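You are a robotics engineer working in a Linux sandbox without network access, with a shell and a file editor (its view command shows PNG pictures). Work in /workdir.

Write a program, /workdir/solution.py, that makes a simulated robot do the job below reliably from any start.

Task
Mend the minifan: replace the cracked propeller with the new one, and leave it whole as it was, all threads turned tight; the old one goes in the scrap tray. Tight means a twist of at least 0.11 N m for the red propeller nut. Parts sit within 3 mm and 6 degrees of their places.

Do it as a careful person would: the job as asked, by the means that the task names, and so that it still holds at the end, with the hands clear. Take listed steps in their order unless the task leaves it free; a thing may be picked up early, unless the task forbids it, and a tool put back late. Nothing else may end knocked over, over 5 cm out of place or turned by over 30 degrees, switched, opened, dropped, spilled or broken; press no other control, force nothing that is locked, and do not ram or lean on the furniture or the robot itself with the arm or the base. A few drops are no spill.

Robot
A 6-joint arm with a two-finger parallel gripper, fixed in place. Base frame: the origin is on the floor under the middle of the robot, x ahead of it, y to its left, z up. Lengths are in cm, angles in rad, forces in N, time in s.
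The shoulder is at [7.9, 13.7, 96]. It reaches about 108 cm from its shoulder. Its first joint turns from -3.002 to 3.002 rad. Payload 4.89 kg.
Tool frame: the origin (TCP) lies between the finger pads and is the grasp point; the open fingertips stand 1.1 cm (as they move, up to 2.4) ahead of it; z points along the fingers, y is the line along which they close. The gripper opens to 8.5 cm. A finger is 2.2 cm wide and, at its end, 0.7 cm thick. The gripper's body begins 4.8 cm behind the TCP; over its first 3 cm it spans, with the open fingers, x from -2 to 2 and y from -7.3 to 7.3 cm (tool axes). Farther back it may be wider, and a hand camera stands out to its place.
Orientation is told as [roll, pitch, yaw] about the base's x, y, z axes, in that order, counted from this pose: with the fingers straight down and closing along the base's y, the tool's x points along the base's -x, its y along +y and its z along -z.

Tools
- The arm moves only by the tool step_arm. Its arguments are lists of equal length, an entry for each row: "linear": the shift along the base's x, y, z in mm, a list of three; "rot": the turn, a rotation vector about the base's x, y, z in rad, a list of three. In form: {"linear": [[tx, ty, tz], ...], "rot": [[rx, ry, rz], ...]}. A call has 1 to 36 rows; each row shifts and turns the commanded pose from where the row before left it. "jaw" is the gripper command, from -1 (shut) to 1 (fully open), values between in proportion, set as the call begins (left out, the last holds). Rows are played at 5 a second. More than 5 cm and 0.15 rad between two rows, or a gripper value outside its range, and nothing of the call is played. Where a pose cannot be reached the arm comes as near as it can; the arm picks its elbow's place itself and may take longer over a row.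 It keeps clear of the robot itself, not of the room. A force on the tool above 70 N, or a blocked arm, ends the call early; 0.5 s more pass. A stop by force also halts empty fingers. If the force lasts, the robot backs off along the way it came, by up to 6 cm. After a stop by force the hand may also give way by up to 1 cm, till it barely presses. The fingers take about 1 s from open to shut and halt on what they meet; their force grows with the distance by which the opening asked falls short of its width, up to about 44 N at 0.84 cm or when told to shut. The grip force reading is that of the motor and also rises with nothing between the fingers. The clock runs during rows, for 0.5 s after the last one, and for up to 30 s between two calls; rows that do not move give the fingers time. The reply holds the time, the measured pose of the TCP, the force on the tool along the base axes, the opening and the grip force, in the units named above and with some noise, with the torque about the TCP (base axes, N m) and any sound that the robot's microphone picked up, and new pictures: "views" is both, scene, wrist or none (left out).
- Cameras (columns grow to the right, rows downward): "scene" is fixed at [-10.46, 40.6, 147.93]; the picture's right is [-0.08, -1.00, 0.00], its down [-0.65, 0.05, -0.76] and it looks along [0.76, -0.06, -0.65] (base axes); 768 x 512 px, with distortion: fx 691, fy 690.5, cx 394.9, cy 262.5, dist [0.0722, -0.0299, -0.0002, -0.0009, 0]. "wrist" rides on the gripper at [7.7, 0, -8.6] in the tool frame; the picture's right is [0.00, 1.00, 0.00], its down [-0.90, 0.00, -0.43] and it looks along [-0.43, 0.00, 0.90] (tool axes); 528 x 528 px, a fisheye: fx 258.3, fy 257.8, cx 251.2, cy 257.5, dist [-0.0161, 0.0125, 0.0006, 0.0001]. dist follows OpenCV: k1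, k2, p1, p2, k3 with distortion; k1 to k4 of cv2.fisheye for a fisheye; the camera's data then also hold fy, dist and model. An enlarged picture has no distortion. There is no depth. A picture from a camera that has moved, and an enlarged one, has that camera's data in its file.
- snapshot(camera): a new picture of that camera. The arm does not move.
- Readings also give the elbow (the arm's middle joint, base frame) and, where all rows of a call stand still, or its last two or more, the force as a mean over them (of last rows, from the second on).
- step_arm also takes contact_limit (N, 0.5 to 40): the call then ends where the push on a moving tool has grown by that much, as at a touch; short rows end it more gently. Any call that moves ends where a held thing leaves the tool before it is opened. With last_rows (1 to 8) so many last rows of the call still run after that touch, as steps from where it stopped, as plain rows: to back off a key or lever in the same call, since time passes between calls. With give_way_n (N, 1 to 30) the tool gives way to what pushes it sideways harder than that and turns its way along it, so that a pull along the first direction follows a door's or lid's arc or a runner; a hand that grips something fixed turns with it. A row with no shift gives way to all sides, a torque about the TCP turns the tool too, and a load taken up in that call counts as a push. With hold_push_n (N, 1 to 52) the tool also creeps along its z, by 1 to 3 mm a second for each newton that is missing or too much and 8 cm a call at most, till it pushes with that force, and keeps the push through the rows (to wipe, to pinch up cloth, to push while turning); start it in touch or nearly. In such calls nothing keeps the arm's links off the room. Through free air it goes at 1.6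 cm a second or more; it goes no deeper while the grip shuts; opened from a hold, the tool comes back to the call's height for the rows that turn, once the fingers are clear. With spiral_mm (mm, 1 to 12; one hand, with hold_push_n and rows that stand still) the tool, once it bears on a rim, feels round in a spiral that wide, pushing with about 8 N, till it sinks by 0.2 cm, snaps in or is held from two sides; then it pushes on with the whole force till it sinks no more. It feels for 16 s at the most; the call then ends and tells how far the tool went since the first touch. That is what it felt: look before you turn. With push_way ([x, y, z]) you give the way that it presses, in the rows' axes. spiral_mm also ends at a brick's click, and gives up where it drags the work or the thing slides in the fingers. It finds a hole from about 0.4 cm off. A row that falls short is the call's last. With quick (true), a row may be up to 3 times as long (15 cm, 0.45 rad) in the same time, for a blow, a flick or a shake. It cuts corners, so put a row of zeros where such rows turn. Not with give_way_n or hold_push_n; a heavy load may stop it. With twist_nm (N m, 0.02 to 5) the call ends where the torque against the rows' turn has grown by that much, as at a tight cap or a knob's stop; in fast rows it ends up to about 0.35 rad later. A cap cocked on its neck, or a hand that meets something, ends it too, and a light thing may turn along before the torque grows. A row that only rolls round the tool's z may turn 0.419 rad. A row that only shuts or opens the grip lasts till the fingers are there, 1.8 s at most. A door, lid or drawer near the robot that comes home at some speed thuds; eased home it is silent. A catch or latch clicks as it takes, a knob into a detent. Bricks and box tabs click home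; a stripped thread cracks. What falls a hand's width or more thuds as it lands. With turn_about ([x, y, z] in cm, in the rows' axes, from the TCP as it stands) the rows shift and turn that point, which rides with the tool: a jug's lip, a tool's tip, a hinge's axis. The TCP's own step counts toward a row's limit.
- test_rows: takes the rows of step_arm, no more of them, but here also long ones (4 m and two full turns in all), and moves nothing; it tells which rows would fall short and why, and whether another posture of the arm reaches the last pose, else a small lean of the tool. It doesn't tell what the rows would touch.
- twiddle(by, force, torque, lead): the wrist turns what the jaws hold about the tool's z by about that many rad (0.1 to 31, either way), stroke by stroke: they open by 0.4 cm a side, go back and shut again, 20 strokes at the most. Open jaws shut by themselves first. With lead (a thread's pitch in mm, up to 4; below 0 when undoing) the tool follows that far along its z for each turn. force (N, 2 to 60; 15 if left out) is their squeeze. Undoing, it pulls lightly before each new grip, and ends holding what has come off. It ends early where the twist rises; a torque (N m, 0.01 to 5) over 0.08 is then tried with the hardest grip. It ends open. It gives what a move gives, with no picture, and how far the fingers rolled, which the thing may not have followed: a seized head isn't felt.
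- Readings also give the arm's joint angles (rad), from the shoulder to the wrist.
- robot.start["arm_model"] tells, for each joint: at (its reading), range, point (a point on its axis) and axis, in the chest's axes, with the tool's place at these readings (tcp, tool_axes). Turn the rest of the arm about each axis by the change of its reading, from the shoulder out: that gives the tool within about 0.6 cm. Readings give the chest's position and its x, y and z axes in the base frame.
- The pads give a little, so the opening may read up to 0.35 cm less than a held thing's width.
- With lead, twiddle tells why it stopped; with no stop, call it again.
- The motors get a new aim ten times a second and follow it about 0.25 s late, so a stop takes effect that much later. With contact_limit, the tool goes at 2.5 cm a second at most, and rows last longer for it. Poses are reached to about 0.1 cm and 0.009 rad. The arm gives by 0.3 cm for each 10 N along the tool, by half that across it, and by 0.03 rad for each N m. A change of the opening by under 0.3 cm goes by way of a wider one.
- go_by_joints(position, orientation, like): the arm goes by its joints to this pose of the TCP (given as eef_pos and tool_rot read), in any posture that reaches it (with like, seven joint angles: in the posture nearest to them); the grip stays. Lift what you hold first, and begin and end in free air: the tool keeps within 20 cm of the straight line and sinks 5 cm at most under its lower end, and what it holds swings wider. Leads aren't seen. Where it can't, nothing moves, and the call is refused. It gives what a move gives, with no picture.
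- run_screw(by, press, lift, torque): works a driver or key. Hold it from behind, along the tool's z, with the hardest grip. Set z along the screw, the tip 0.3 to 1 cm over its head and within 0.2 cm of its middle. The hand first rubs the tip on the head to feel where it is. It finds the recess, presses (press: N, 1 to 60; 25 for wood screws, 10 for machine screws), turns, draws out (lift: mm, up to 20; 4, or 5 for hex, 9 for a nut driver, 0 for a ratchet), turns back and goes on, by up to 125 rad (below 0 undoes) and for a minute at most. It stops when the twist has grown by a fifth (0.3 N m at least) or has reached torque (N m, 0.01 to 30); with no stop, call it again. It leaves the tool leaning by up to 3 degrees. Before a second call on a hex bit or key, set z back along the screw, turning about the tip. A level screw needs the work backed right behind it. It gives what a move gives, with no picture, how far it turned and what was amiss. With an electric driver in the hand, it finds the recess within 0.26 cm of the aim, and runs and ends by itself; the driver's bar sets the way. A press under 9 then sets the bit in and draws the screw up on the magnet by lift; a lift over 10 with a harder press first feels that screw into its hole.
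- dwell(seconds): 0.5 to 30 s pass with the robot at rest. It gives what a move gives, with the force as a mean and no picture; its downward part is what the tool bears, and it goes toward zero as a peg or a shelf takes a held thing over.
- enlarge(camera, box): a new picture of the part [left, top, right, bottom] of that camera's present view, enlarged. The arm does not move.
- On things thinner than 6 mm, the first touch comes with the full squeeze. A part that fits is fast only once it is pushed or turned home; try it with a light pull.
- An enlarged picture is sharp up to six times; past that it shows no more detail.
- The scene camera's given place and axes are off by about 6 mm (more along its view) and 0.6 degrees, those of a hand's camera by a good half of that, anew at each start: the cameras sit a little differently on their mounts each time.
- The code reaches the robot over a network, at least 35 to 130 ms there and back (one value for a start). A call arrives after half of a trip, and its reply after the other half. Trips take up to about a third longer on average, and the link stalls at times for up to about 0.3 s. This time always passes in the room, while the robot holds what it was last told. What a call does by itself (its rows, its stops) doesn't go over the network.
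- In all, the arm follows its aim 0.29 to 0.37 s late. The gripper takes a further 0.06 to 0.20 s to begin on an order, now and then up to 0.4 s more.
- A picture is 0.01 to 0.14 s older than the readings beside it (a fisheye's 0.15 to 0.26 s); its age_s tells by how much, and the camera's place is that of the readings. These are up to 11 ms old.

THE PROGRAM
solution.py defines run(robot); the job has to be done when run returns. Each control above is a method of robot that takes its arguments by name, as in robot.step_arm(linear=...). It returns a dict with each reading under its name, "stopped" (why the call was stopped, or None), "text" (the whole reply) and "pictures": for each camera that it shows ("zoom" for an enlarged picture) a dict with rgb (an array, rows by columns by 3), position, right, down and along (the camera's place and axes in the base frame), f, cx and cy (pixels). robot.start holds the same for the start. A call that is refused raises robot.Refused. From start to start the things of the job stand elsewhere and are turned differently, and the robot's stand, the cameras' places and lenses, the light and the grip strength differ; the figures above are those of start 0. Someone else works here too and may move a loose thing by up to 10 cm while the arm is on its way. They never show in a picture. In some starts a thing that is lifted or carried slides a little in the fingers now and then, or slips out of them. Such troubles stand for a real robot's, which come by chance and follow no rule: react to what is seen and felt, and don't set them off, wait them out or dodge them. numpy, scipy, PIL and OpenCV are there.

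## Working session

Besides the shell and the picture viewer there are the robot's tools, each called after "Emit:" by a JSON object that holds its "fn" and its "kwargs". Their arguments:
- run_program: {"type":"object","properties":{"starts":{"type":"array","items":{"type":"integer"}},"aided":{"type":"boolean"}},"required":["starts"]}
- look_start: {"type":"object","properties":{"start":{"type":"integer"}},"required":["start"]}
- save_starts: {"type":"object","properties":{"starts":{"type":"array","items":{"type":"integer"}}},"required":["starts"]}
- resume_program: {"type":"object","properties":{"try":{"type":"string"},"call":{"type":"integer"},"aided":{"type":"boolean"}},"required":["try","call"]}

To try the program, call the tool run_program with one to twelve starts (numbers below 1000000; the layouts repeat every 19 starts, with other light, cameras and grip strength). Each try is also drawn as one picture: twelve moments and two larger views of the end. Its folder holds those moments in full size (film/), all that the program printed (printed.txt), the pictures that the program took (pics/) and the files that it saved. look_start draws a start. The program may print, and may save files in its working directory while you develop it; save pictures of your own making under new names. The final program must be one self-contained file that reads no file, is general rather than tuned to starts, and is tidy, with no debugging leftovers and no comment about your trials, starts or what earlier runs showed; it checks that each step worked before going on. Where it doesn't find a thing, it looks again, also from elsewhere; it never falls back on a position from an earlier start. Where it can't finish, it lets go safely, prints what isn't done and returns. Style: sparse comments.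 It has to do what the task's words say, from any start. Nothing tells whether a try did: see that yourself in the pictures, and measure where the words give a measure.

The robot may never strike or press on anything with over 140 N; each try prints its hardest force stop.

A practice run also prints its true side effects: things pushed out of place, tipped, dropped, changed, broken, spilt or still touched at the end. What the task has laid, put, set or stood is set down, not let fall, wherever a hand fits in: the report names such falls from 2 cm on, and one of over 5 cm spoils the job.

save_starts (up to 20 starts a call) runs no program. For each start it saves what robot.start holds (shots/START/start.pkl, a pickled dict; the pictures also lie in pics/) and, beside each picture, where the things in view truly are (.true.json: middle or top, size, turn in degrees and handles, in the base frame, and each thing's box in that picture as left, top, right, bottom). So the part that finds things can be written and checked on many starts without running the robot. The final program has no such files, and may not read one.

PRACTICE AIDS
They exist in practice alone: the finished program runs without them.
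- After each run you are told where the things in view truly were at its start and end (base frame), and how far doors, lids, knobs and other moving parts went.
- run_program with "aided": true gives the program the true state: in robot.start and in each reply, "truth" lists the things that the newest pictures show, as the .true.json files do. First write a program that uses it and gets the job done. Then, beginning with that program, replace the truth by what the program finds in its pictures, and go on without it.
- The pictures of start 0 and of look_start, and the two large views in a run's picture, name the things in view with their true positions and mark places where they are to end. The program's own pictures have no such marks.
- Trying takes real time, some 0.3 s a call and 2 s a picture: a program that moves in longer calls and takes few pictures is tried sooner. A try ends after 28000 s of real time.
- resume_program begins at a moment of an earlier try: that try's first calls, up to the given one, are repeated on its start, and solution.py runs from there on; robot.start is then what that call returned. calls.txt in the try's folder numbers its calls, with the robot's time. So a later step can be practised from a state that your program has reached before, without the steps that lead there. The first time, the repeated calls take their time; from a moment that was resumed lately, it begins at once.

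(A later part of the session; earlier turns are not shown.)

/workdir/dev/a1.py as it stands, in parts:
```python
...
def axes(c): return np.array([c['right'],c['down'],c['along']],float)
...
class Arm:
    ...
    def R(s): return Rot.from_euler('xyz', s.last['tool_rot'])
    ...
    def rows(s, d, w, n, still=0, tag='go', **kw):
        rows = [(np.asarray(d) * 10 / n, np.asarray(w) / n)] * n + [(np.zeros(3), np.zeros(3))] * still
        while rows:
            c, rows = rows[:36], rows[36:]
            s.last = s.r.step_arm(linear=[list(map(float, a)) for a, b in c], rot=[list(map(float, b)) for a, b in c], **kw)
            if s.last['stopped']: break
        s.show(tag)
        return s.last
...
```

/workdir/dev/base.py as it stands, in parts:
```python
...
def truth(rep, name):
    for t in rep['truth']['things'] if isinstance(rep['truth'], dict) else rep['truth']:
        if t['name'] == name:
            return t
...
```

```bash
mkdir -p /workdir/dev2 && cd /workdir && cat > dev2/v0.py <<'E'
import numpy as np, cv2, pickle, glob
from scipy.spatial.transform import Rotation as Rot
from scipy import ndimage
UP = np.array([0., 0., 1.]); FLIP = np.diag([-1., 1., -1.])
def unit(a): return a / (np.linalg.norm(a, axis=-1, keepdims=True) + 1e-12)
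class View:
    def __init__(self, pic, mount=np.zeros(6)):
        self.pic = pic; self.rgb = pic['rgb'].astype(np.float32); self.remount(mount); self.cache = {}
    def remount(self, mount):
        given = np.array([self.pic[k] for k in ('right', 'down', 'along')], float)
        self.origin = np.asarray(self.pic['position'], float) + mount[:3] @ given
        self.axes = Rot.from_rotvec(mount[3:]).as_matrix().T @ given
    def project(self, points):
        c = self.pic
        x, y, z = np.moveaxis((points - self.origin) @ self.axes.T, -1, 0)
        if c.get('model') == 'fisheye':
            r = np.hypot(x, y) + 1e-9; a = np.arctan2(r, z)
            s = a * np.polyval([*c['dist'][::-1], 1], a * a) / r
            u, v = x * s, y * s
        else:
            z = np.maximum(z, 1e-3); u, v = x / z, y / z
            if c.get('dist') is not None and np.any(c['dist']):
                k1, k2, p1, p2, k3 = c['dist']; q = np.minimum(u * u + v * v, 1); g = 1 + q * (k1 + q * (k2 + q * k3))
                u, v = u * g + 2 * p1 * u * v + p2 * (q + 2 * u * u), v * g + p1 * (q + 2 * v * v) + 2 * p2 * u * v
        return np.stack([c['cx'] + c['f'] * u, c['cy'] + c.get('fy', c['f']) * v], -1)
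    def sample(self, image, points):
        px = self.project(points).astype(np.float32)
        return cv2.remap(image, px[..., 0], px[..., 1], cv2.INTER_LINEAR, borderMode=cv2.BORDER_CONSTANT, borderValue=(np.nan,) * 4)
    def field(self, name):
        if name not in self.cache:
            rgb = cv2.GaussianBlur(self.rgb, (0, 0), 0.8); r, g, b = np.moveaxis(rgb, -1, 0); s = r + g + b + 30
            self.cache[name] = {'blue': lambda: (b - r) / s, 'red': lambda: (r - g) / s, 'light': lambda: np.log(s) * .3}[name]()
        return self.cache[name]
def load(f, mount=np.zeros(6), cam=None):
    r = pickle.load(open(f, 'rb')); p = r['pictures']; v = View(p[cam] if cam else list(p.values())[-1], mount); v.truth = {t['name']: t for t in r.get('truth', [])}; return v
def lathe(profile, use, n=72):
    """rows: point, tangent, n1, n2"""
    a = np.arange(n) * 2 * np.pi / n
    e = np.c_[np.cos(a), np.sin(a), 0 * a]; t = np.cross(UP, e); P = np.array(profile, float); d = unit(np.diff(P, axis=0))
    N = [-dz * e + dr * UP for dr, dz in d]
    return np.concatenate([np.stack([P[i, 0] * e + P[i, 1] * UP, t, N[i - 1], N[i]], 1) for i in use])
def measure(view, edges, pos, R, field, reach, crease=False):
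    E = edges @ R.T; p = E[:, 0] + pos; d = unit(p - view.origin)
    f1, f2 = (E[:, 2] * d).sum(1), (E[:, 3] * d).sum(1)
    keep = (np.minimum(f1, f2) < 0) if crease else f1 * f2 < 0
    E, p, d = E[keep], p[keep], d[keep]
    if not len(p): return p, p, np.zeros(0), np.zeros(0)
    m = unit(np.cross(E[:, 1], d)); m *= np.sign((m * (E[:, 2] + E[:, 3])).sum(1))[:, None]
    s = np.linspace(-reach, reach, 41)
    f = view.sample(view.field(field), p[:, None] + m[:, None] * s[:, None])
    g = f[:, :-4] - f[:, 4:]
    if crease: g = np.abs(g)
    ok = np.isfinite(g).all(1); g = np.nan_to_num(g)
    k = np.clip((g * np.exp(-.5 * (s[2:-2] / reach) ** 2)).argmax(1), 1, 35); i = np.arange(len(k))
    a, b, c = g[i, k - 1], g[i, k], g[i, k + 1]
    off = s[k + 2] + np.clip(.5 * (a - c) / np.minimum(a - 2 * b + c, -1e-6), -1, 1) * (s[1] - s[0])
    return p[ok], m[ok], off[ok], b[ok]
def draw(view, pts, out=None, col=(255, 255, 0), img=None):
    img = view.pic['rgb'].copy() if img is None else img
    for u in view.project(pts):
        if np.abs(u).max() < 5000: cv2.circle(img, (int(u[0] * 16), int(u[1] * 16)), 18, col, -1, cv2.LINE_AA, 4)
    return img
def mont(ims, out, cols=4, size=480):
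    ims = [cv2.resize(i, (size, size * i.shape[0] // i.shape[1]), interpolation=cv2.INTER_AREA) for i in ims]
    W = np.zeros((size * ((len(ims) + cols - 1) // cols), size * cols, 3), np.uint8)
    for k, i in enumerate(ims): W[size * (k // cols):size * (k // cols) + i.shape[0], size * (k % cols):size * (k % cols + 1)] = i
    cv2.imwrite(out, W[..., ::-1])
def calibrate(views, K, edges, verbose=True):
    mount = np.zeros(6); K = K.copy(); dr = 0
    for reach in (.9, .5, .25, .15, .1, .1):
        J = []; y = []; W = []
        for v in views:
            v.remount(mount); p, m, off, w = measure(v, edges, K, np.eye(3), 'blue', reach)
            J.append(np.c_[m, -m @ v.axes.T, -np.cross(p - v.origin, m) @ v.axes.T, (unit((p - K) * [1, 1, 0]) * m).sum(1)]); y.append(off); W.append(np.clip(w, 0, .1) * 10)
        J = np.vstack(J); y = np.concatenate(y); W = np.concatenate(W); x = np.zeros(10)
        prior = np.diag(1 / np.array([9, 9, 9, .4, .4, .4, .008, .008, .008, 1e-1]) ** 2)
        for it in range(8):
            r = y - J @ x; w = W / (1 + (r / (reach / (3 if it else .3))) ** 2) ** 2 / .03 ** 2
            x = np.linalg.solve(J.T @ (J * w[:, None]) + prior, J.T @ (w * y) - prior @ np.r_[0, 0, 0, mount, 0])
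        K += x[:3]; mount += x[3:9]
    r = y - J @ x
    if verbose: print('K', K.round(3), 'mount', mount[:3].round(3), mount[3:].round(4), 'dr', x[9].round(3), 'mad', np.median(abs(r)).round(4))
    for v in views: v.remount(mount)
    return K, mount
E
cat > dev2/t1.py <<'E'
from v0 import *
for st in (1, 2):
    fs = sorted(glob.glob(f'../runs/010_start{st}/*_cal.pkl')) + sorted(glob.glob(f'../runs/010_start{st}/*_small.pkl'))[:2]
    V = [load(f) for f in fs]; t = V[0].truth['small wire guard']; print(t, V[0].truth['desk minifan'])
    K = np.r_[t['centre'][:2], 87.2]
    for ch in (.05, .1, .15, .2, .3):
        E = lathe([(0, 0), (2.2 - ch, 0), (2.2, -ch), (2.2, -1.2)], [1, 2])
        k, m = calibrate(V, K, E)
    E = lathe([(0, 0), (2.05, 0), (2.2, -.15), (2.2, -1.2)], [1, 2])
    for sub in ([0,1,2,3,4,5,6,7],[3,5,9],[0,3,5,9],[0,2,6,9],[0,2,4,6,9],[2,4,6]): print(sub,end=' '); calibrate([V[i] for i in sub], K, E)
    k, m = calibrate(V, K, E); np.save(f'mount{st}.npy', m)
mont([draw(v, E[:, 0] + k) for v in V], '/tmp/m1.png', 4)
E
cd dev2; python t1.py
```

```text
{'name': 'small wire guard', 'centre': [51.3, 71.1, 85.0], 'size': [17.0, 17.0, 4.4], 'yaw': -45.0, 'tilt': 0, 'foot_top_z': [82.8, 87.2]} {'name': 'desk minifan', 'centre': [51.3, 71.1, 78.4], 'size': [20.8, 17.0, 11.1], 'yaw': -45.0, 'tilt': 0, 'foot_top_z': [72.9, 84.0]}
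K [51.259 71.018 87.157] mount [-0.082  0.052  0.049] [-0.0003 -0.0067 -0.0003] dr -0.003 mad 0.012
K [51.26  71.018 87.203] mount [-0.081  0.05   0.052] [-0.0004 -0.0068 -0.0002] dr -0.002 mad 0.012
K [51.259 71.018 87.253] mount [-0.081  0.05   0.051] [-0.0004 -0.0068 -0.0003] dr -0.003 mad 0.0119
K [51.259 71.018 87.302] mount [-0.081  0.052  0.049] [-0.0003 -0.0068 -0.0002] dr -0.002 mad 0.0117
K [51.259 71.018 87.403] mount [-0.082  0.052  0.051] [-0.0003 -0.0067 -0.0002] dr -0.003 mad 0.0117
[0, 1, 2, 3, 4, 5, 6, 7] K [51.259 71.022 87.248] mount [-0.086  0.057  0.029] [-0.0004 -0.0066  0.0002] dr 0.002 mad 0.0123
[3, 5, 9] K [50.996 71.053 88.022] mount [ 0.03   0.251 -0.14 ] [-0.0006  0.0002 -0.0094] dr -0.085 mad 0.0086
[0, 3, 5, 9] K [51.241 71.032 87.393] mount [-0.141  0.082 -0.046] [-0.0013 -0.0017 -0.01  ] dr -0.008 mad 0.0092
[0, 2, 6, 9] K [51.262 71.027 87.309] mount [-0.07   0.038  0.018] [-0.0021 -0.007  -0.0009] dr -0.005 mad 0.0064
[0, 2, 4, 6, 9] K [51.263 71.03  87.112] mount [-0.064 -0.042  0.188] [-0.0021 -0.0071 -0.0015] dr -0.003 mad 0.0061
[2, 4, 6] K [51.262 71.027 87.132] mount [-0.152 -0.009  0.198] [ 0.0003 -0.0008 -0.0005] dr -0.006 mad 0.0058
K [51.259 71.018 87.253] mount [-0.081  0.05   0.051] [-0.0004 -0.0068 -0.0003] dr -0.003 mad 0.0119
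{'name': 'small wire guard', 'centre': [58.3, 64.0, 85.0], 'size': [17.0, 17.0, 4.4], 'yaw': -45.0, 'tilt': 0, 'foot_top_z': [82.8, 87.2]} {'name': 'desk minifan', 'centre': [58.3, 64.0, 78.4], 'size': [20.8, 17.0, 11.1], 'yaw': -45.0, 'tilt': 0, 'foot_top_z': [72.9, 84.0]}
K [58.3   63.947 87.173] mount [ 0.343 -0.099 -0.035] [-0.0017 -0.0013  0.002 ] dr 0.001 mad 0.0102
K [58.299 63.947 87.228] mount [ 0.343 -0.097 -0.038] [-0.0017 -0.0013  0.0021] dr 0.001 mad 0.0101
K [58.3   63.947 87.275] mount [ 0.343 -0.098 -0.036] [-0.0016 -0.0013  0.002 ] dr 0.001 mad 0.0101
K [58.3   63.947 87.323] mount [ 0.342 -0.097 -0.035] [-0.0016 -0.0012  0.002 ] dr 0.001 mad 0.0103
K [58.299 63.947 87.428] mount [ 0.344 -0.1   -0.039] [-0.0018 -0.0013  0.0021] dr 0.0 mad 0.01
[0, 1, 2, 3, 4, 5, 6, 7] K [58.301 63.947 87.293] mount [ 0.34  -0.097 -0.043] [-0.0016 -0.001   0.0011] dr -0.002 mad 0.0101
[3, 5, 9] K [58.081 64.011 87.746] mount [0.487 0.06  0.098] [-0.0016  0.0004 -0.0101] dr -0.088 mad 0.0086
[0, 3, 5, 9] K [58.197 63.995 87.54 ] mount [ 0.322  0.049 -0.231] [ 0.0017  0.0056 -0.0052] dr -0.01 mad 0.0089
[0, 2, 6, 9] K [58.325 63.968 87.219] mount [ 0.279 -0.112 -0.027] [-0.0027  0.0015  0.0003] dr 0.004 mad 0.0063
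[0, 2, 4, 6, 9] K [58.378 63.927 87.359] mount [ 0.269 -0.148 -0.258] [-0.0077 -0.0017  0.0042] dr 0.009 mad 0.0092
[2, 4, 6] K [58.67  63.975 87.672] mount [-0.021 -0.097 -0.44 ] [-0.0028 -0.0022  0.0065] dr -0.007 mad 0.0066
K [58.3   63.947 87.275] mount [ 0.343 -0.098 -0.036] [-0.0016 -0.0013  0.002 ] dr 0.001 mad 0.0101
```

```bash
cd /workdir/dev2; cat > t2.py <<'E'
from v0 import *
E = lathe([(0, 0), (2.1, 0), (2.2, -.1), (2.2, -1.2)], [1, 2]); ims=[]
for st in (1, 2):
    fs = sorted(glob.glob(f'../runs/010_start{st}/*_cal.pkl')) + sorted(glob.glob(f'../runs/010_start{st}/*_small.pkl'))[:2]
    V = [load(f) for f in fs]; t = V[0].truth['small wire guard']
    K, mt = calibrate(V, np.r_[t['centre'][:2], 87.2], E); np.save(f'mount{st}.npy', mt)
    for v in V:
        p, m, off, w = measure(v, E, K, np.eye(3), 'blue', .12); ok = w > .05
        x = np.linalg.lstsq(m[ok], off[ok], rcond=1e-3)[0]
        print((x @ v.axes.T).round(3), x.round(3), 'mad', np.median(abs(off - m @ x)[ok]).round(4), v.pic['age_s'] if 'age_s' in v.pic else None, v.origin.round(2), v.pic['f'], v.pic['cx'], v.pic['cy'])
    ims += [draw(v, measure(v, E, K, np.eye(3), 'blue', .12)[0]) for v in V[:2]+V[-2:]]
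mont(ims, '/tmp/m1.png', 4)
E
python t2.py
```

```text
K [51.26  71.018 87.203] mount [-0.081  0.05   0.052] [-0.0004 -0.0068 -0.0002] dr -0.002 mad 0.012
[ 0.003 -0.009 -0.011] [-0.012 -0.007  0.006] mad 0.0044 0.216 [ 46.87  66.39 114.57] 1433.9 271.0 597.4
[-0.009  0.031  0.033] [ 0.037  0.023 -0.016] mad 0.0049 0.227 [ 48.18  67.72 109.96] 1405.1 265.2 650.7
[-0.01   0.005  0.009] [ 0.005  0.013 -0.006] mad 0.0065 0.221 [ 51.47  71.26 101.05] 832.5 250.1 703.4
[0.031 0.005 0.015] [-0.03  -0.009 -0.014] mad 0.005 0.235 [ 51.23  70.99 102.06] 1114.1 269.7 458.5
[-0.026  0.052  0.01 ] [-0.001  0.059 -0.001] mad 0.0046 0.217 [ 51.19  70.75 101.97] 1108.2 286.2 436.5
[-0.    -0.026  0.052] [ 0.008 -0.015 -0.055] mad 0.0036 0.223 [ 51.03  70.46 101.99] 1114.1 303.0 423.6
[ 0.007 -0.005  0.004] [ 0.001  0.007 -0.006] mad 0.0042 0.242 [ 51.36  70.87 101.14] 833.8 260.4 713.8
[-0.006  0.008  0.071] [ 0.031  0.022 -0.061] mad 0.0071 0.216 [ 45.85  65.63 100.09] 1144.7 271.9 149.2
[-0.003 -0.025  0.036] [-0.002 -0.007 -0.043] mad 0.0042 0.228 [ 49.66  69.35 103.52] 1140.9 272.5 645.6
[-0.     0.017  0.024] [ 0.018  0.018 -0.014] mad 0.0062 0.238 [ 46.    65.51 100.59] 1183.6 265.0 168.3
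K [58.299 63.947 87.228] mount [ 0.343 -0.097 -0.038] [-0.0017 -0.0013  0.0021] dr 0.001 mad 0.0101
[ 0.002 -0.003  0.046] [ 0.011  0.014 -0.043] mad 0.0066 0.19 [ 54.92  60.98 113.42] 1377.2 259.0 691.5
[ 0.001  0.01  -0.01 ] [0.003 0.004 0.013] mad 0.0054 0.177 [ 57.98  63.92 100.96] 833.8 248.0 693.6
[ 0.008 -0.001  0.003] [-0.008 -0.004 -0.004] mad 0.0055 0.176 [ 57.53  63.97 101.52] 835.8 283.7 734.5
[-0.002  0.015 -0.003] [-0.005  0.014  0.004] mad 0.0048 0.188 [ 58.22  63.62 102.14] 1137.2 252.9 308.7
[ 0.014 -0.082  0.111] [ 0.01  -0.078 -0.114] mad 0.0036 0.177 [ 57.95  63.18 102.17] 1161.2 276.8 273.5
[-0.02  -0.023  0.02 ] [ 0.026 -0.016 -0.021] mad 0.0045 0.185 [ 57.82  62.94 102.14] 1148.5 290.8 256.5
[-0.005  0.011  0.03 ] [ 0.005  0.013 -0.029] mad 0.005 0.174 [ 57.05  61.78 102.19] 1165.1 289.2 188.7
[0.01  0.019 0.05 ] [ 0.02   0.035 -0.037] mad 0.0044 0.18 [ 52.54  58.73 100.14] 1143.4 262.4 144.7
[-0.009  0.019 -0.06 ] [ 0.    -0.013  0.062] mad 0.0042 0.177 [ 57.31  63.62 103.5 ] 1049.2 279.4 740.6
[ 0.015 -0.005  0.017] [-0.009  0.013 -0.017] mad 0.0052 0.186 [ 52.59  58.59 100.5 ] 1175.6 249.9 161.0
```

View /tmp/m1.png

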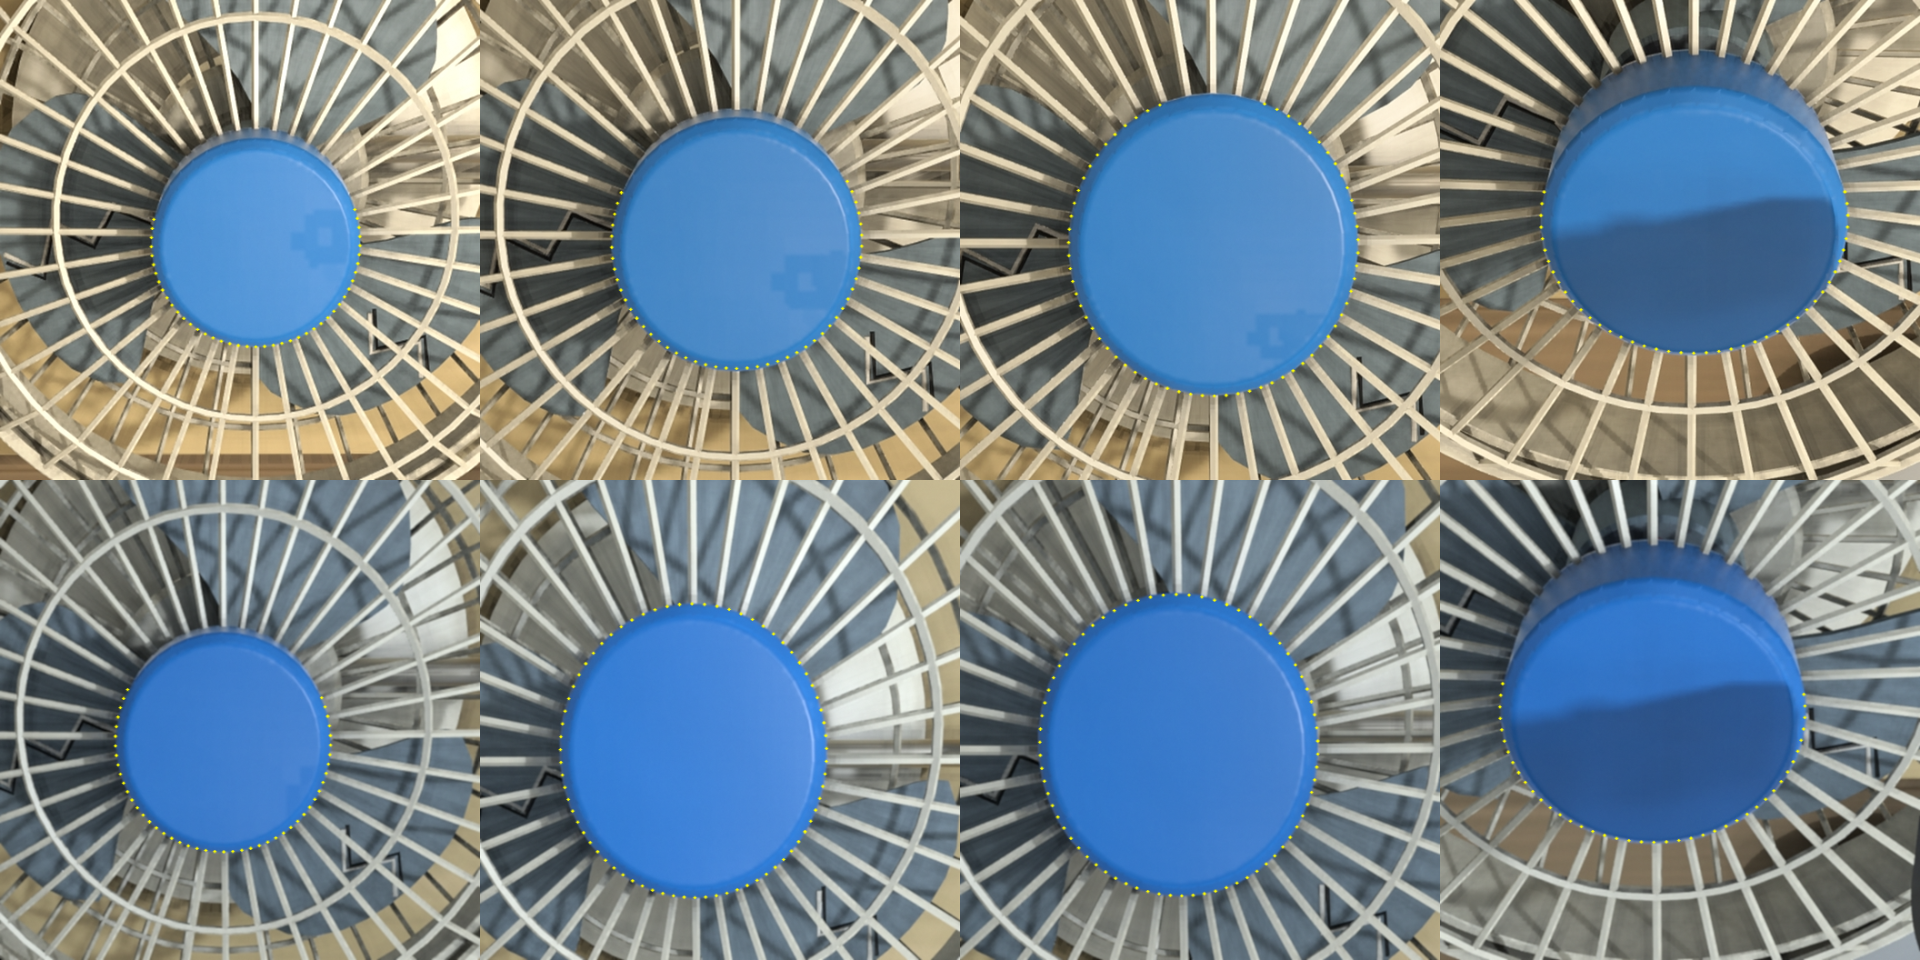

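```bash
cd /workdir/dev2; ls ../runs/010_start2 | tr '\n' ' '; cat > t3.py <<'E'
from v0 import *
def ortho(v, c, z, half, res, yaw=0):
    g = np.arange(-half, half, res) + res / 2; X, Y = np.meshgrid(g, -g)
    P = np.stack([X, Y, 0 * X], -1) @ Rot.from_euler('z', yaw).as_matrix().T + np.r_[c[:2], z]
    return np.nan_to_num(v.sample(v.rgb, P)).astype(np.uint8)
def hub(t):
    c = np.array(t['centre']) - Rot.from_euler('z', t['yaw'] + 45, degrees=True).apply([-0.07, -0.37, 0]); c[2] = t['foot_top_z'][1]; return c
if __name__ == '__main__':
    m = np.load('mount1.npy'); ims = []
    for f in ('032_top_new', '033_pre_new'):
        v = load(f'../runs/010_start1/{f}.pkl', m); t = v.truth['new propeller']; print(t, v.origin)
        h = hub(t); im = ortho(v, h, h[2] - 1.4, 7.5, 15 / 900, np.radians(t['yaw'] + 45))
        for k in range(-7, 8):
            cv2.line(im, (450 + 60 * k, 0), (450 + 60 * k, 900), (0, 0, 0), 1); cv2.line(im, (0, 450 + 60 * k), (900, 450 + 60 * k), (0, 0, 0), 1)
        ims.append(im)
    mont(ims, '/tmp/m1.png', 2, 900)
E
python t3.py
```

```text
001_start.pkl 002_overview.pkl 003_cal.pkl 004_cal.pkl 005_cal.pkl 006_cal.pkl 007_cal.pkl 008_cal.pkl 009_cal.pkl 010_cal.pkl 011_ov.pkl 012_top_small.pkl 013_pre_small.pkl 014_held_a_small.pkl 015_held_b_small.pkl 016_ov.pkl 017_top_red.pkl 018_pre_red.pkl 019_held_a_red.pkl 020_held_b_red.pkl 021_trayview.pkl 022_ov.pkl 023_top_cracked.pkl 024_pre_cracked.pkl 025_held_a_cracked.pkl 026_held_b_cracked.pkl 027_overtray.pkl 028_afterdrop.pkl 029_shaft.pkl 030_shaftwide.pkl 031_ov.pkl 032_top_new.pkl 033_pre_new.pkl 034_held_a_new.pkl 035_held_b_new.pkl 036_shaft_held.pkl 037_shaft_heldw.pkl 038_aim.pkl 039_held_c_new.pkl 040_newseated.pkl 041_newseatedw.pkl 042_ov.pkl 043_top_red.pkl 044_pre_red.pkl 045_held_a_red.pkl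 046_held_b_red.pkl 047_held_c_red.pkl 048_held_d_red.pkl 049_stop.pkl 050_ov.pkl 051_top_small.pkl 052_pre_small.pkl 053_held_a_small.pkl 054_held_b_small.pkl 055_fan_held.pkl 056_guard_aim.pkl 057_guard_seated.pkl 058_end.pkl calls.txt film film.png pics printed.txt solution.py {'name': 'new propeller', 'centre': [62.0, 52.0, 74.1], 'size': [12.7, 12.5, 2.4], 'yaw': 116.0, 'tilt': 0, 'foot_top_z': [72.9, 75.3]} [62.04479443 51.66032948 91.47456691]
{'name': 'new propeller', 'centre': [62.0, 52.0, 74.1], 'size': [12.7, 12.5, 2.4], 'yaw': 116.0, 'tilt': 0, 'foot_top_z': [72.9, 75.3]} [56.48497746 46.20061298 88.97521029]
```

View /tmp/m1.png

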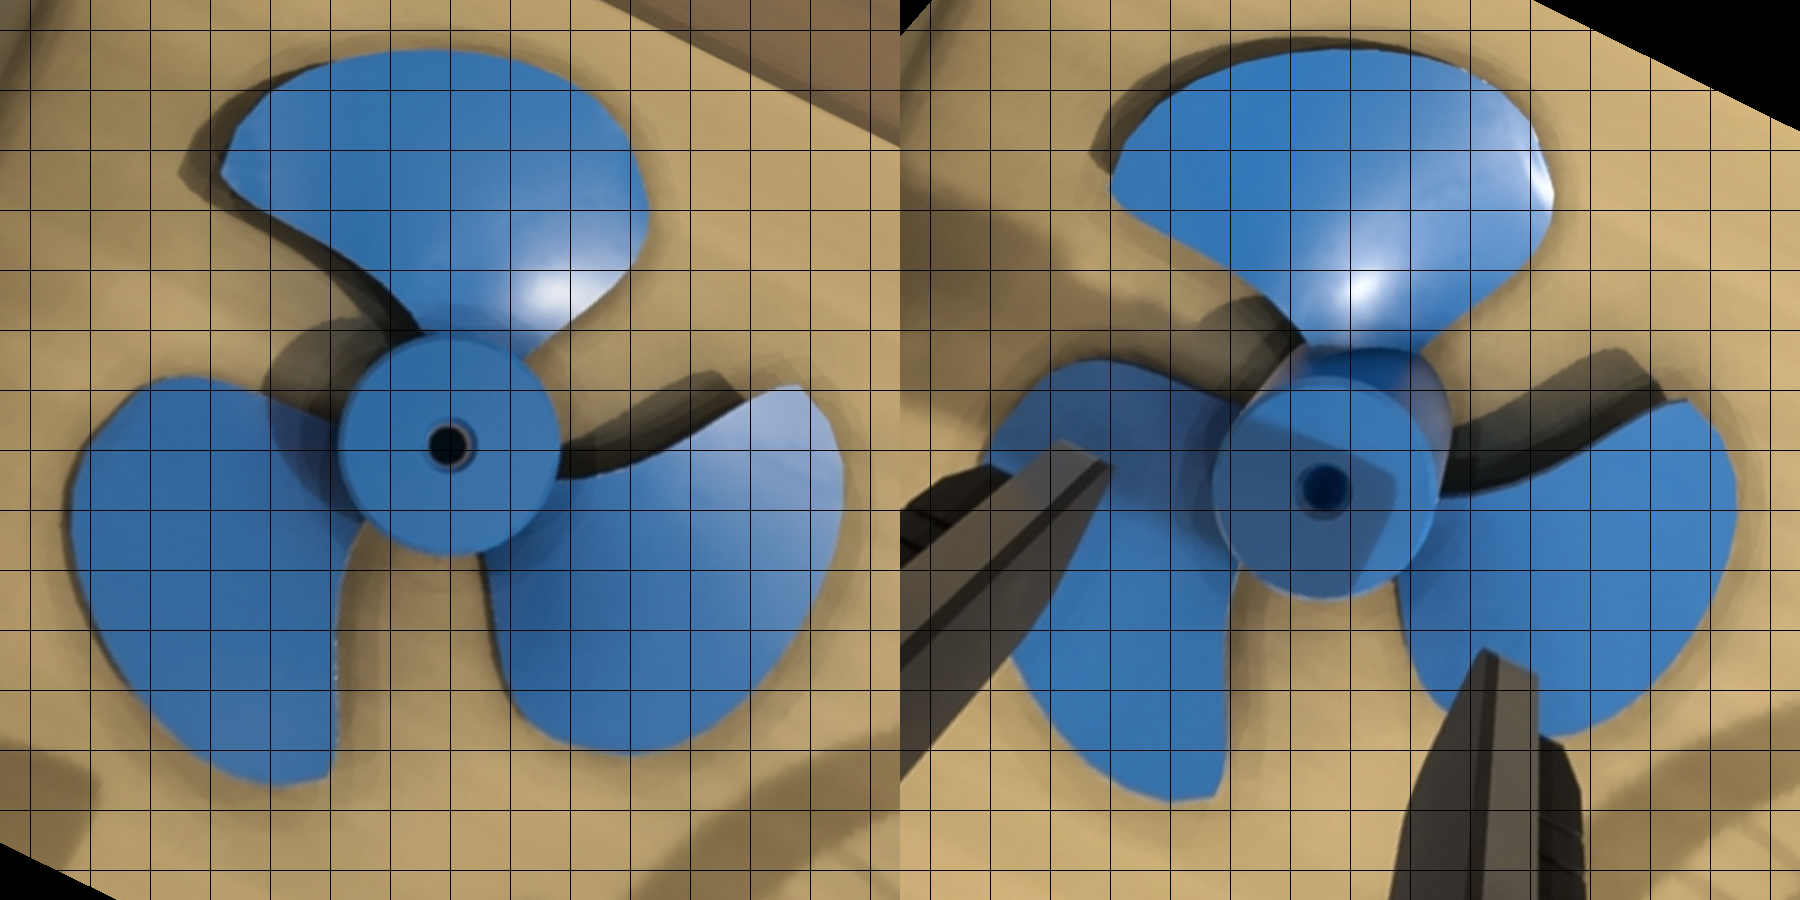

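```bash
cd /workdir/dev2; cat > t4.py <<'E'
from v0 import *
from t3 import hub
B = np.array([(-.45,1.75),(-1.17,2.67),(-2,3.37),(-3,3.95),(-3.6,4.33),(-3.8,4.63),(-3.55,5.4),(-2.97,6),(-2,6.45),(-1,6.65),(0,6.67),(1,6.53),(2,6.17),(2.67,5.67),(3.1,4.92),(3.33,4),(3.2,3.4),(2.92,2.92),(2.17,2.28),(1.2,1.45)])
B = np.c_[B, np.interp(np.arange(20), [0, 5, 15, 19], [-1, -1, -2.1, -2.1])]
FR = np.array([.17, .5, .83])
def blades(B):
    n = len(B); A = np.zeros((3 * (n - 1), n))
    for i in range(n - 1):
        for j, f in enumerate(FR): A[3 * i + j, i:i + 2] = 1 - f, f
    p = A @ B; t = np.repeat(unit(np.diff(B, axis=0)), 3, 0); out = unit(np.cross(UP, t)); up = np.cross(t, out)
    e = np.stack([p, t, up + 1e-3 * out, -up + 1e-3 * out], 1)
    Rs = [Rot.from_euler('z', k * 2 * np.pi / 3).as_matrix() for k in range(3)]
    return np.concatenate([e @ R.T for R in Rs]), A, Rs
groups = [(1, ['032_top_new', '033_pre_new', '031_ov', '021_trayview', '028_afterdrop', '034_held_a_new']), (1, ['039_top_new', '040_pre_new', '037_lost', '041_held_a_new']), (1, ['046_top_new', '047_pre_new', '044_lost', '048_held_a_new']), (2, ['032_top_new', '033_pre_new', '031_ov', '028_afterdrop', '034_held_a_new']), (2, ['041_newseatedw', '042_ov']), (1, ['055_newseatedw', '056_ov'])]
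G = []
for st, fs in groups:
    V = [load(f'../runs/010_start{st}/{f}.pkl', np.load(f'mount{st}.npy')) for f in fs if 'held' not in f]; t = V[0].truth['new propeller']
    G.append([V, hub(t), np.radians(t['yaw'] + 45)])
n = len(B); G0 = [(g[1].copy(), g[2]) for g in G]
for reach in (.6, .5, .4, .3, .2, .2, .15, .15, .15):
    E, A, Rs = blades(B); J = []; y = []; W = []
    for gi, (V, h, yaw) in enumerate(G):
        R = Rot.from_euler('z', yaw).as_matrix(); P = E[:, 0] @ R.T + h
        for v in V:
            p, m, off, w = measure(v, E, h, R, 'blue', reach)
            idx = np.linalg.norm(p[:, None] - P, axis=2).argmin(1)
            for i, mm, o, ww, pp in zip(idx, m, off, w, p):
                j = np.zeros(3 * n + 4 * len(G)); ml = (R @ Rs[i // len(A)]).T @ mm
                j[:3 * n] = np.outer(A[i % len(A)], ml).ravel(); j[3 * n + 4 * gi:3 * n + 4 * gi + 4] = *mm, np.cross(UP, pp - h) @ mm
                J.append(j); y.append(o); W.append((ww > .04) * (1 if v.pic.get('model') != 'fisheye' else .3))
    J = np.array(J); y = np.array(y); W = np.array(W); N = J.shape[1]; rows = []; rhs = []
    for i in range(n):
        if 0 < i < n - 1:
            r = np.zeros(N); r[3 * i - 1], r[3 * i + 2], r[3 * i + 5] = 1, -2, 1; rows.append(r / .05); rhs.append(-(B[i - 1, 2] - 2 * B[i, 2] + B[i + 1, 2]) / .05)
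        r = np.zeros(N); r[3 * i:3 * i + 3] = unit(B[min(i + 1, n - 1)] - B[max(i - 1, 0)]); rows.append(r / .03); rhs.append(0)
    for gi, g in enumerate(G):
        for k, s in enumerate((.1, .1, .02, .01)):
            r = np.zeros(N); r[3 * n + 4 * gi + k] = 1; rows.append(r / s); rhs.append((np.r_[G0[gi][0] - g[1], G0[gi][1] - g[2]])[k] / s)
    C = np.array(rows); c = np.array(rhs); x = np.zeros(N)
    for it in range(8):
        r = y - J @ x; w = W / (1 + (r / (reach / (3 if it else .3))) ** 2) ** 2 / .04 ** 2
        x = np.linalg.solve(J.T @ (J * w[:, None]) + C.T @ C + np.eye(N), J.T @ (w * y) + C.T @ c)
    B = B + x[:3 * n].reshape(-1, 3)
    for gi, g in enumerate(G): g[1] = g[1] + x[3 * n + 4 * gi:][:3]; g[2] += x[3 * n + 4 * gi + 3]
    print(np.median(abs(r[W > 0])))
print(B.round(2).tolist()); print(np.c_[np.hypot(B[:,0],B[:,1]), np.degrees(np.arctan2(B[:,1],B[:,0])), B[:,2]].round(2)); np.save('blade.npy', B)
for g, g0 in zip(G, G0): print((g[1] - g0[0]).round(2), np.degrees(g[2] - g0[1]).round(1))
E = blades(B)[0]
mont([draw(v, E[:, 0] @ Rot.from_euler('z', g[2]).as_matrix().T + g[1]) for g in G for v in g[0][:2]], '/tmp/m1.png', 4)
E
python t4.py
```

```text
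0.031142803359374166
0.02908373880373521
0.02800026259514586
0.02553358165943059
0.018530143118599258
0.01809619469828938
0.015627590526394584
0.01577651731194276
0.01503732108380937
[[-0.41, 1.78, -0.79], [-1.16, 2.65, -0.81], [-2.04, 3.25, -0.83], [-3.13, 3.84, -0.83], [-3.65, 4.31, -0.82], [-3.6, 4.62, -0.84], [-3.41, 5.19, -0.92], [-2.87, 5.83, -1.06], [-1.98, 6.33, -1.21], [-0.97, 6.57, -1.36], [-0.01, 6.65, -1.51], [1.06, 6.56, -1.65], [2.0, 6.26, -1.78], [2.78, 5.75, -1.9], [3.21, 5.12, -2.01], [3.52, 4.05, -2.07], [3.37, 3.38, -2.1], [2.96, 2.81, -2.1], [2.25, 2.21, -2.1], [1.23, 1.41, -2.1]]
[[  1.83 102.83  -0.79]
 [  2.89 113.63  -0.81]
 [  3.84 122.13  -0.83]
 [  4.95 129.25  -0.83]
 [  5.65 130.27  -0.82]
 [  5.86 127.96  -0.84]
 [  6.21 123.32  -0.92]
 [  6.5  116.25  -1.06]
 [  6.63 107.38  -1.21]
 [  6.64  98.38  -1.36]
 [  6.65  90.05  -1.51]
 [  6.64  80.85  -1.65]
 [  6.57  72.24  -1.78]
 [  6.38  64.17  -1.9 ]
 [  6.04  57.89  -2.01]
 [  5.37  48.95  -2.07]
 [  4.77  45.09  -2.1 ]
 [  4.09  43.53  -2.1 ]
 [  3.16  44.42  -2.1 ]
 [  1.87  48.88  -2.1 ]]
[ 0.04 -0.1   0.  ] 0.1
[ 0.02 -0.04 -0.  ] -0.3
[-0.02 -0.09  0.02] -0.2
[-0.06 -0.08  0.02] 0.4
[-0.04 -0.19 -0.01] -0.1
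[-0.01 -0.15 -0.04] 0.8
```

View /tmp/m1.png

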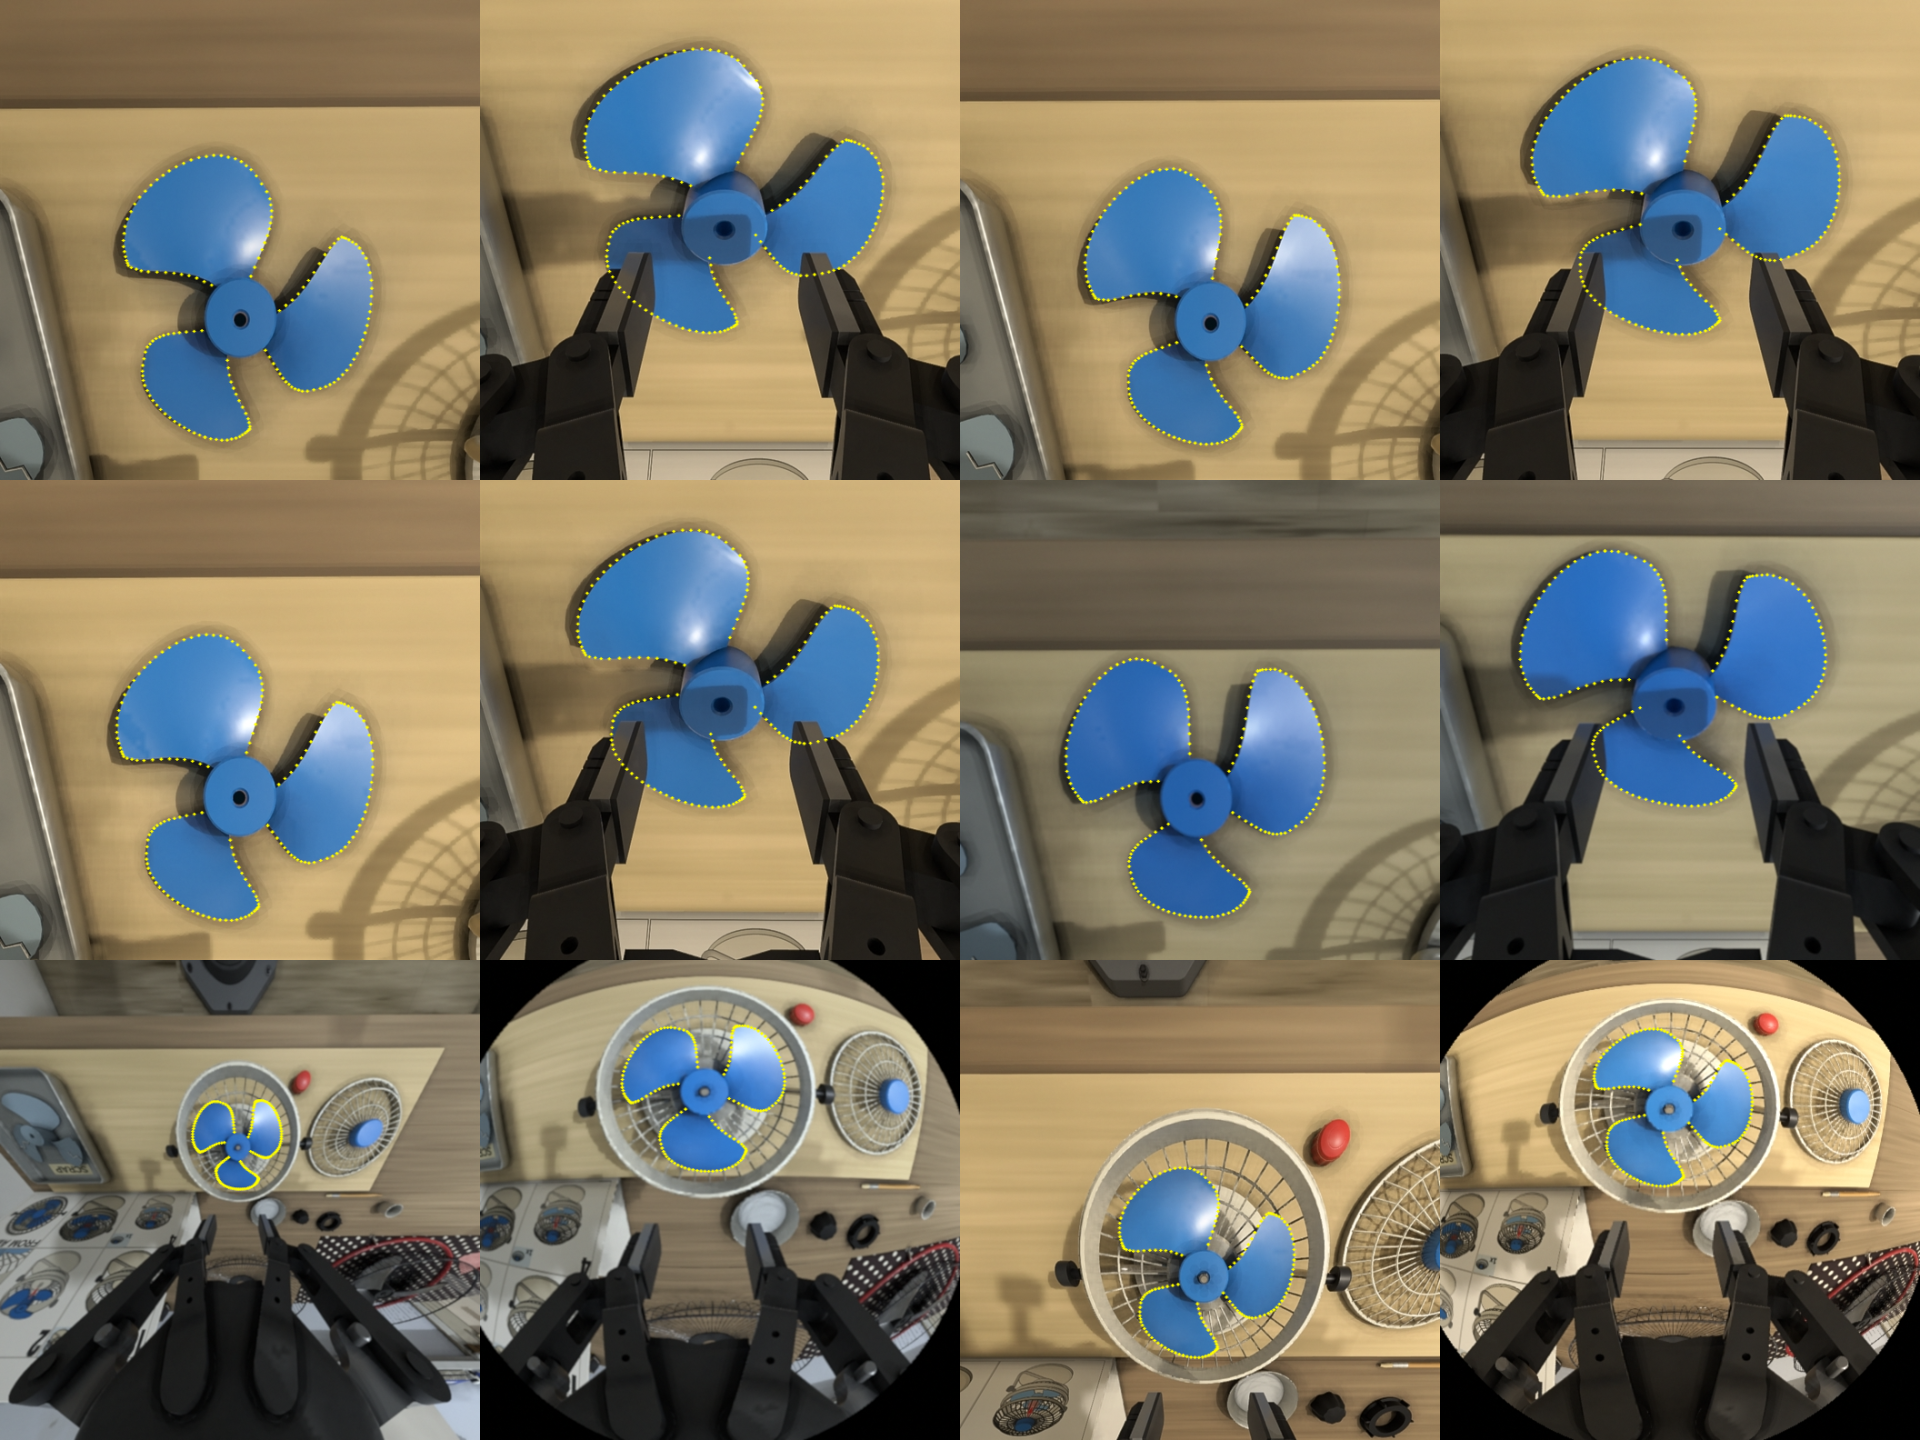

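```bash
cd /workdir/dev2; cat > t5.py <<'E'
from v0 import *
ims=[]
prof=[(0,0),(.7,-.1),(1.15,-.3),(1.22,-.45),(1.25,-.8),(1.28,-1.9),(0,-1.9)]
E=lathe(prof,[1,2,3,4,5],36)
for st,fs in ((1,['057_top_red','058_pre_red','059_held_a_red']),(2,['044_pre_red','045_held_a_red','018_pre_red'])):
    for f in fs:
        v=load(f'../runs/010_start{st}/{f}.pkl',np.load(f'mount{st}.npy')); t=v.truth['red propeller nut']; print(t)
        c=np.r_[t['centre'][:2],t['foot_top_z'][1]]+[-.02,-.07,0]
        u=v.project(c-UP).astype(int); im=draw(v,E[:,0]+c)
        a=v.pic['rgb'][max(u[1]-150,0):u[1]+150,u[0]-150:u[0]+150]; ims.append(a)
mont(ims,'/tmp/m1.png',3,600)
E
python t5.py
```

```text
{'name': 'red propeller nut', 'centre': [36.4, 71.9, 73.8], 'size': [2.6, 2.6, 1.9], 'yaw': -124.0, 'tilt': 0, 'foot_top_z': [72.9, 74.8]}
{'name': 'red propeller nut', 'centre': [36.4, 71.9, 73.8], 'size': [2.6, 2.6, 1.9], 'yaw': -124.0, 'tilt': 0, 'foot_top_z': [72.9, 74.8]}
{'name': 'red propeller nut', 'centre': [36.4, 71.9, 73.9], 'size': [2.6, 2.6, 1.9], 'yaw': -124.0, 'tilt': 0, 'foot_top_z': [72.9, 74.8]}
{'name': 'red propeller nut', 'centre': [43.4, 64.8, 73.8], 'size': [2.6, 2.6, 1.9], 'yaw': -119.0, 'tilt': 0, 'foot_top_z': [72.9, 74.8]}
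{'name': 'red propeller nut', 'centre': [43.4, 64.8, 73.9], 'size': [2.6, 2.6, 1.9], 'yaw': -119.0, 'tilt': 0, 'foot_top_z': [72.9, 74.8]}
{'name': 'red propeller nut', 'centre': [58.3, 64.0, 84.1], 'size': [2.6, 2.6, 1.9], 'yaw': -45.0, 'tilt': 0, 'foot_top_z': [83.1, 85.0]}
```

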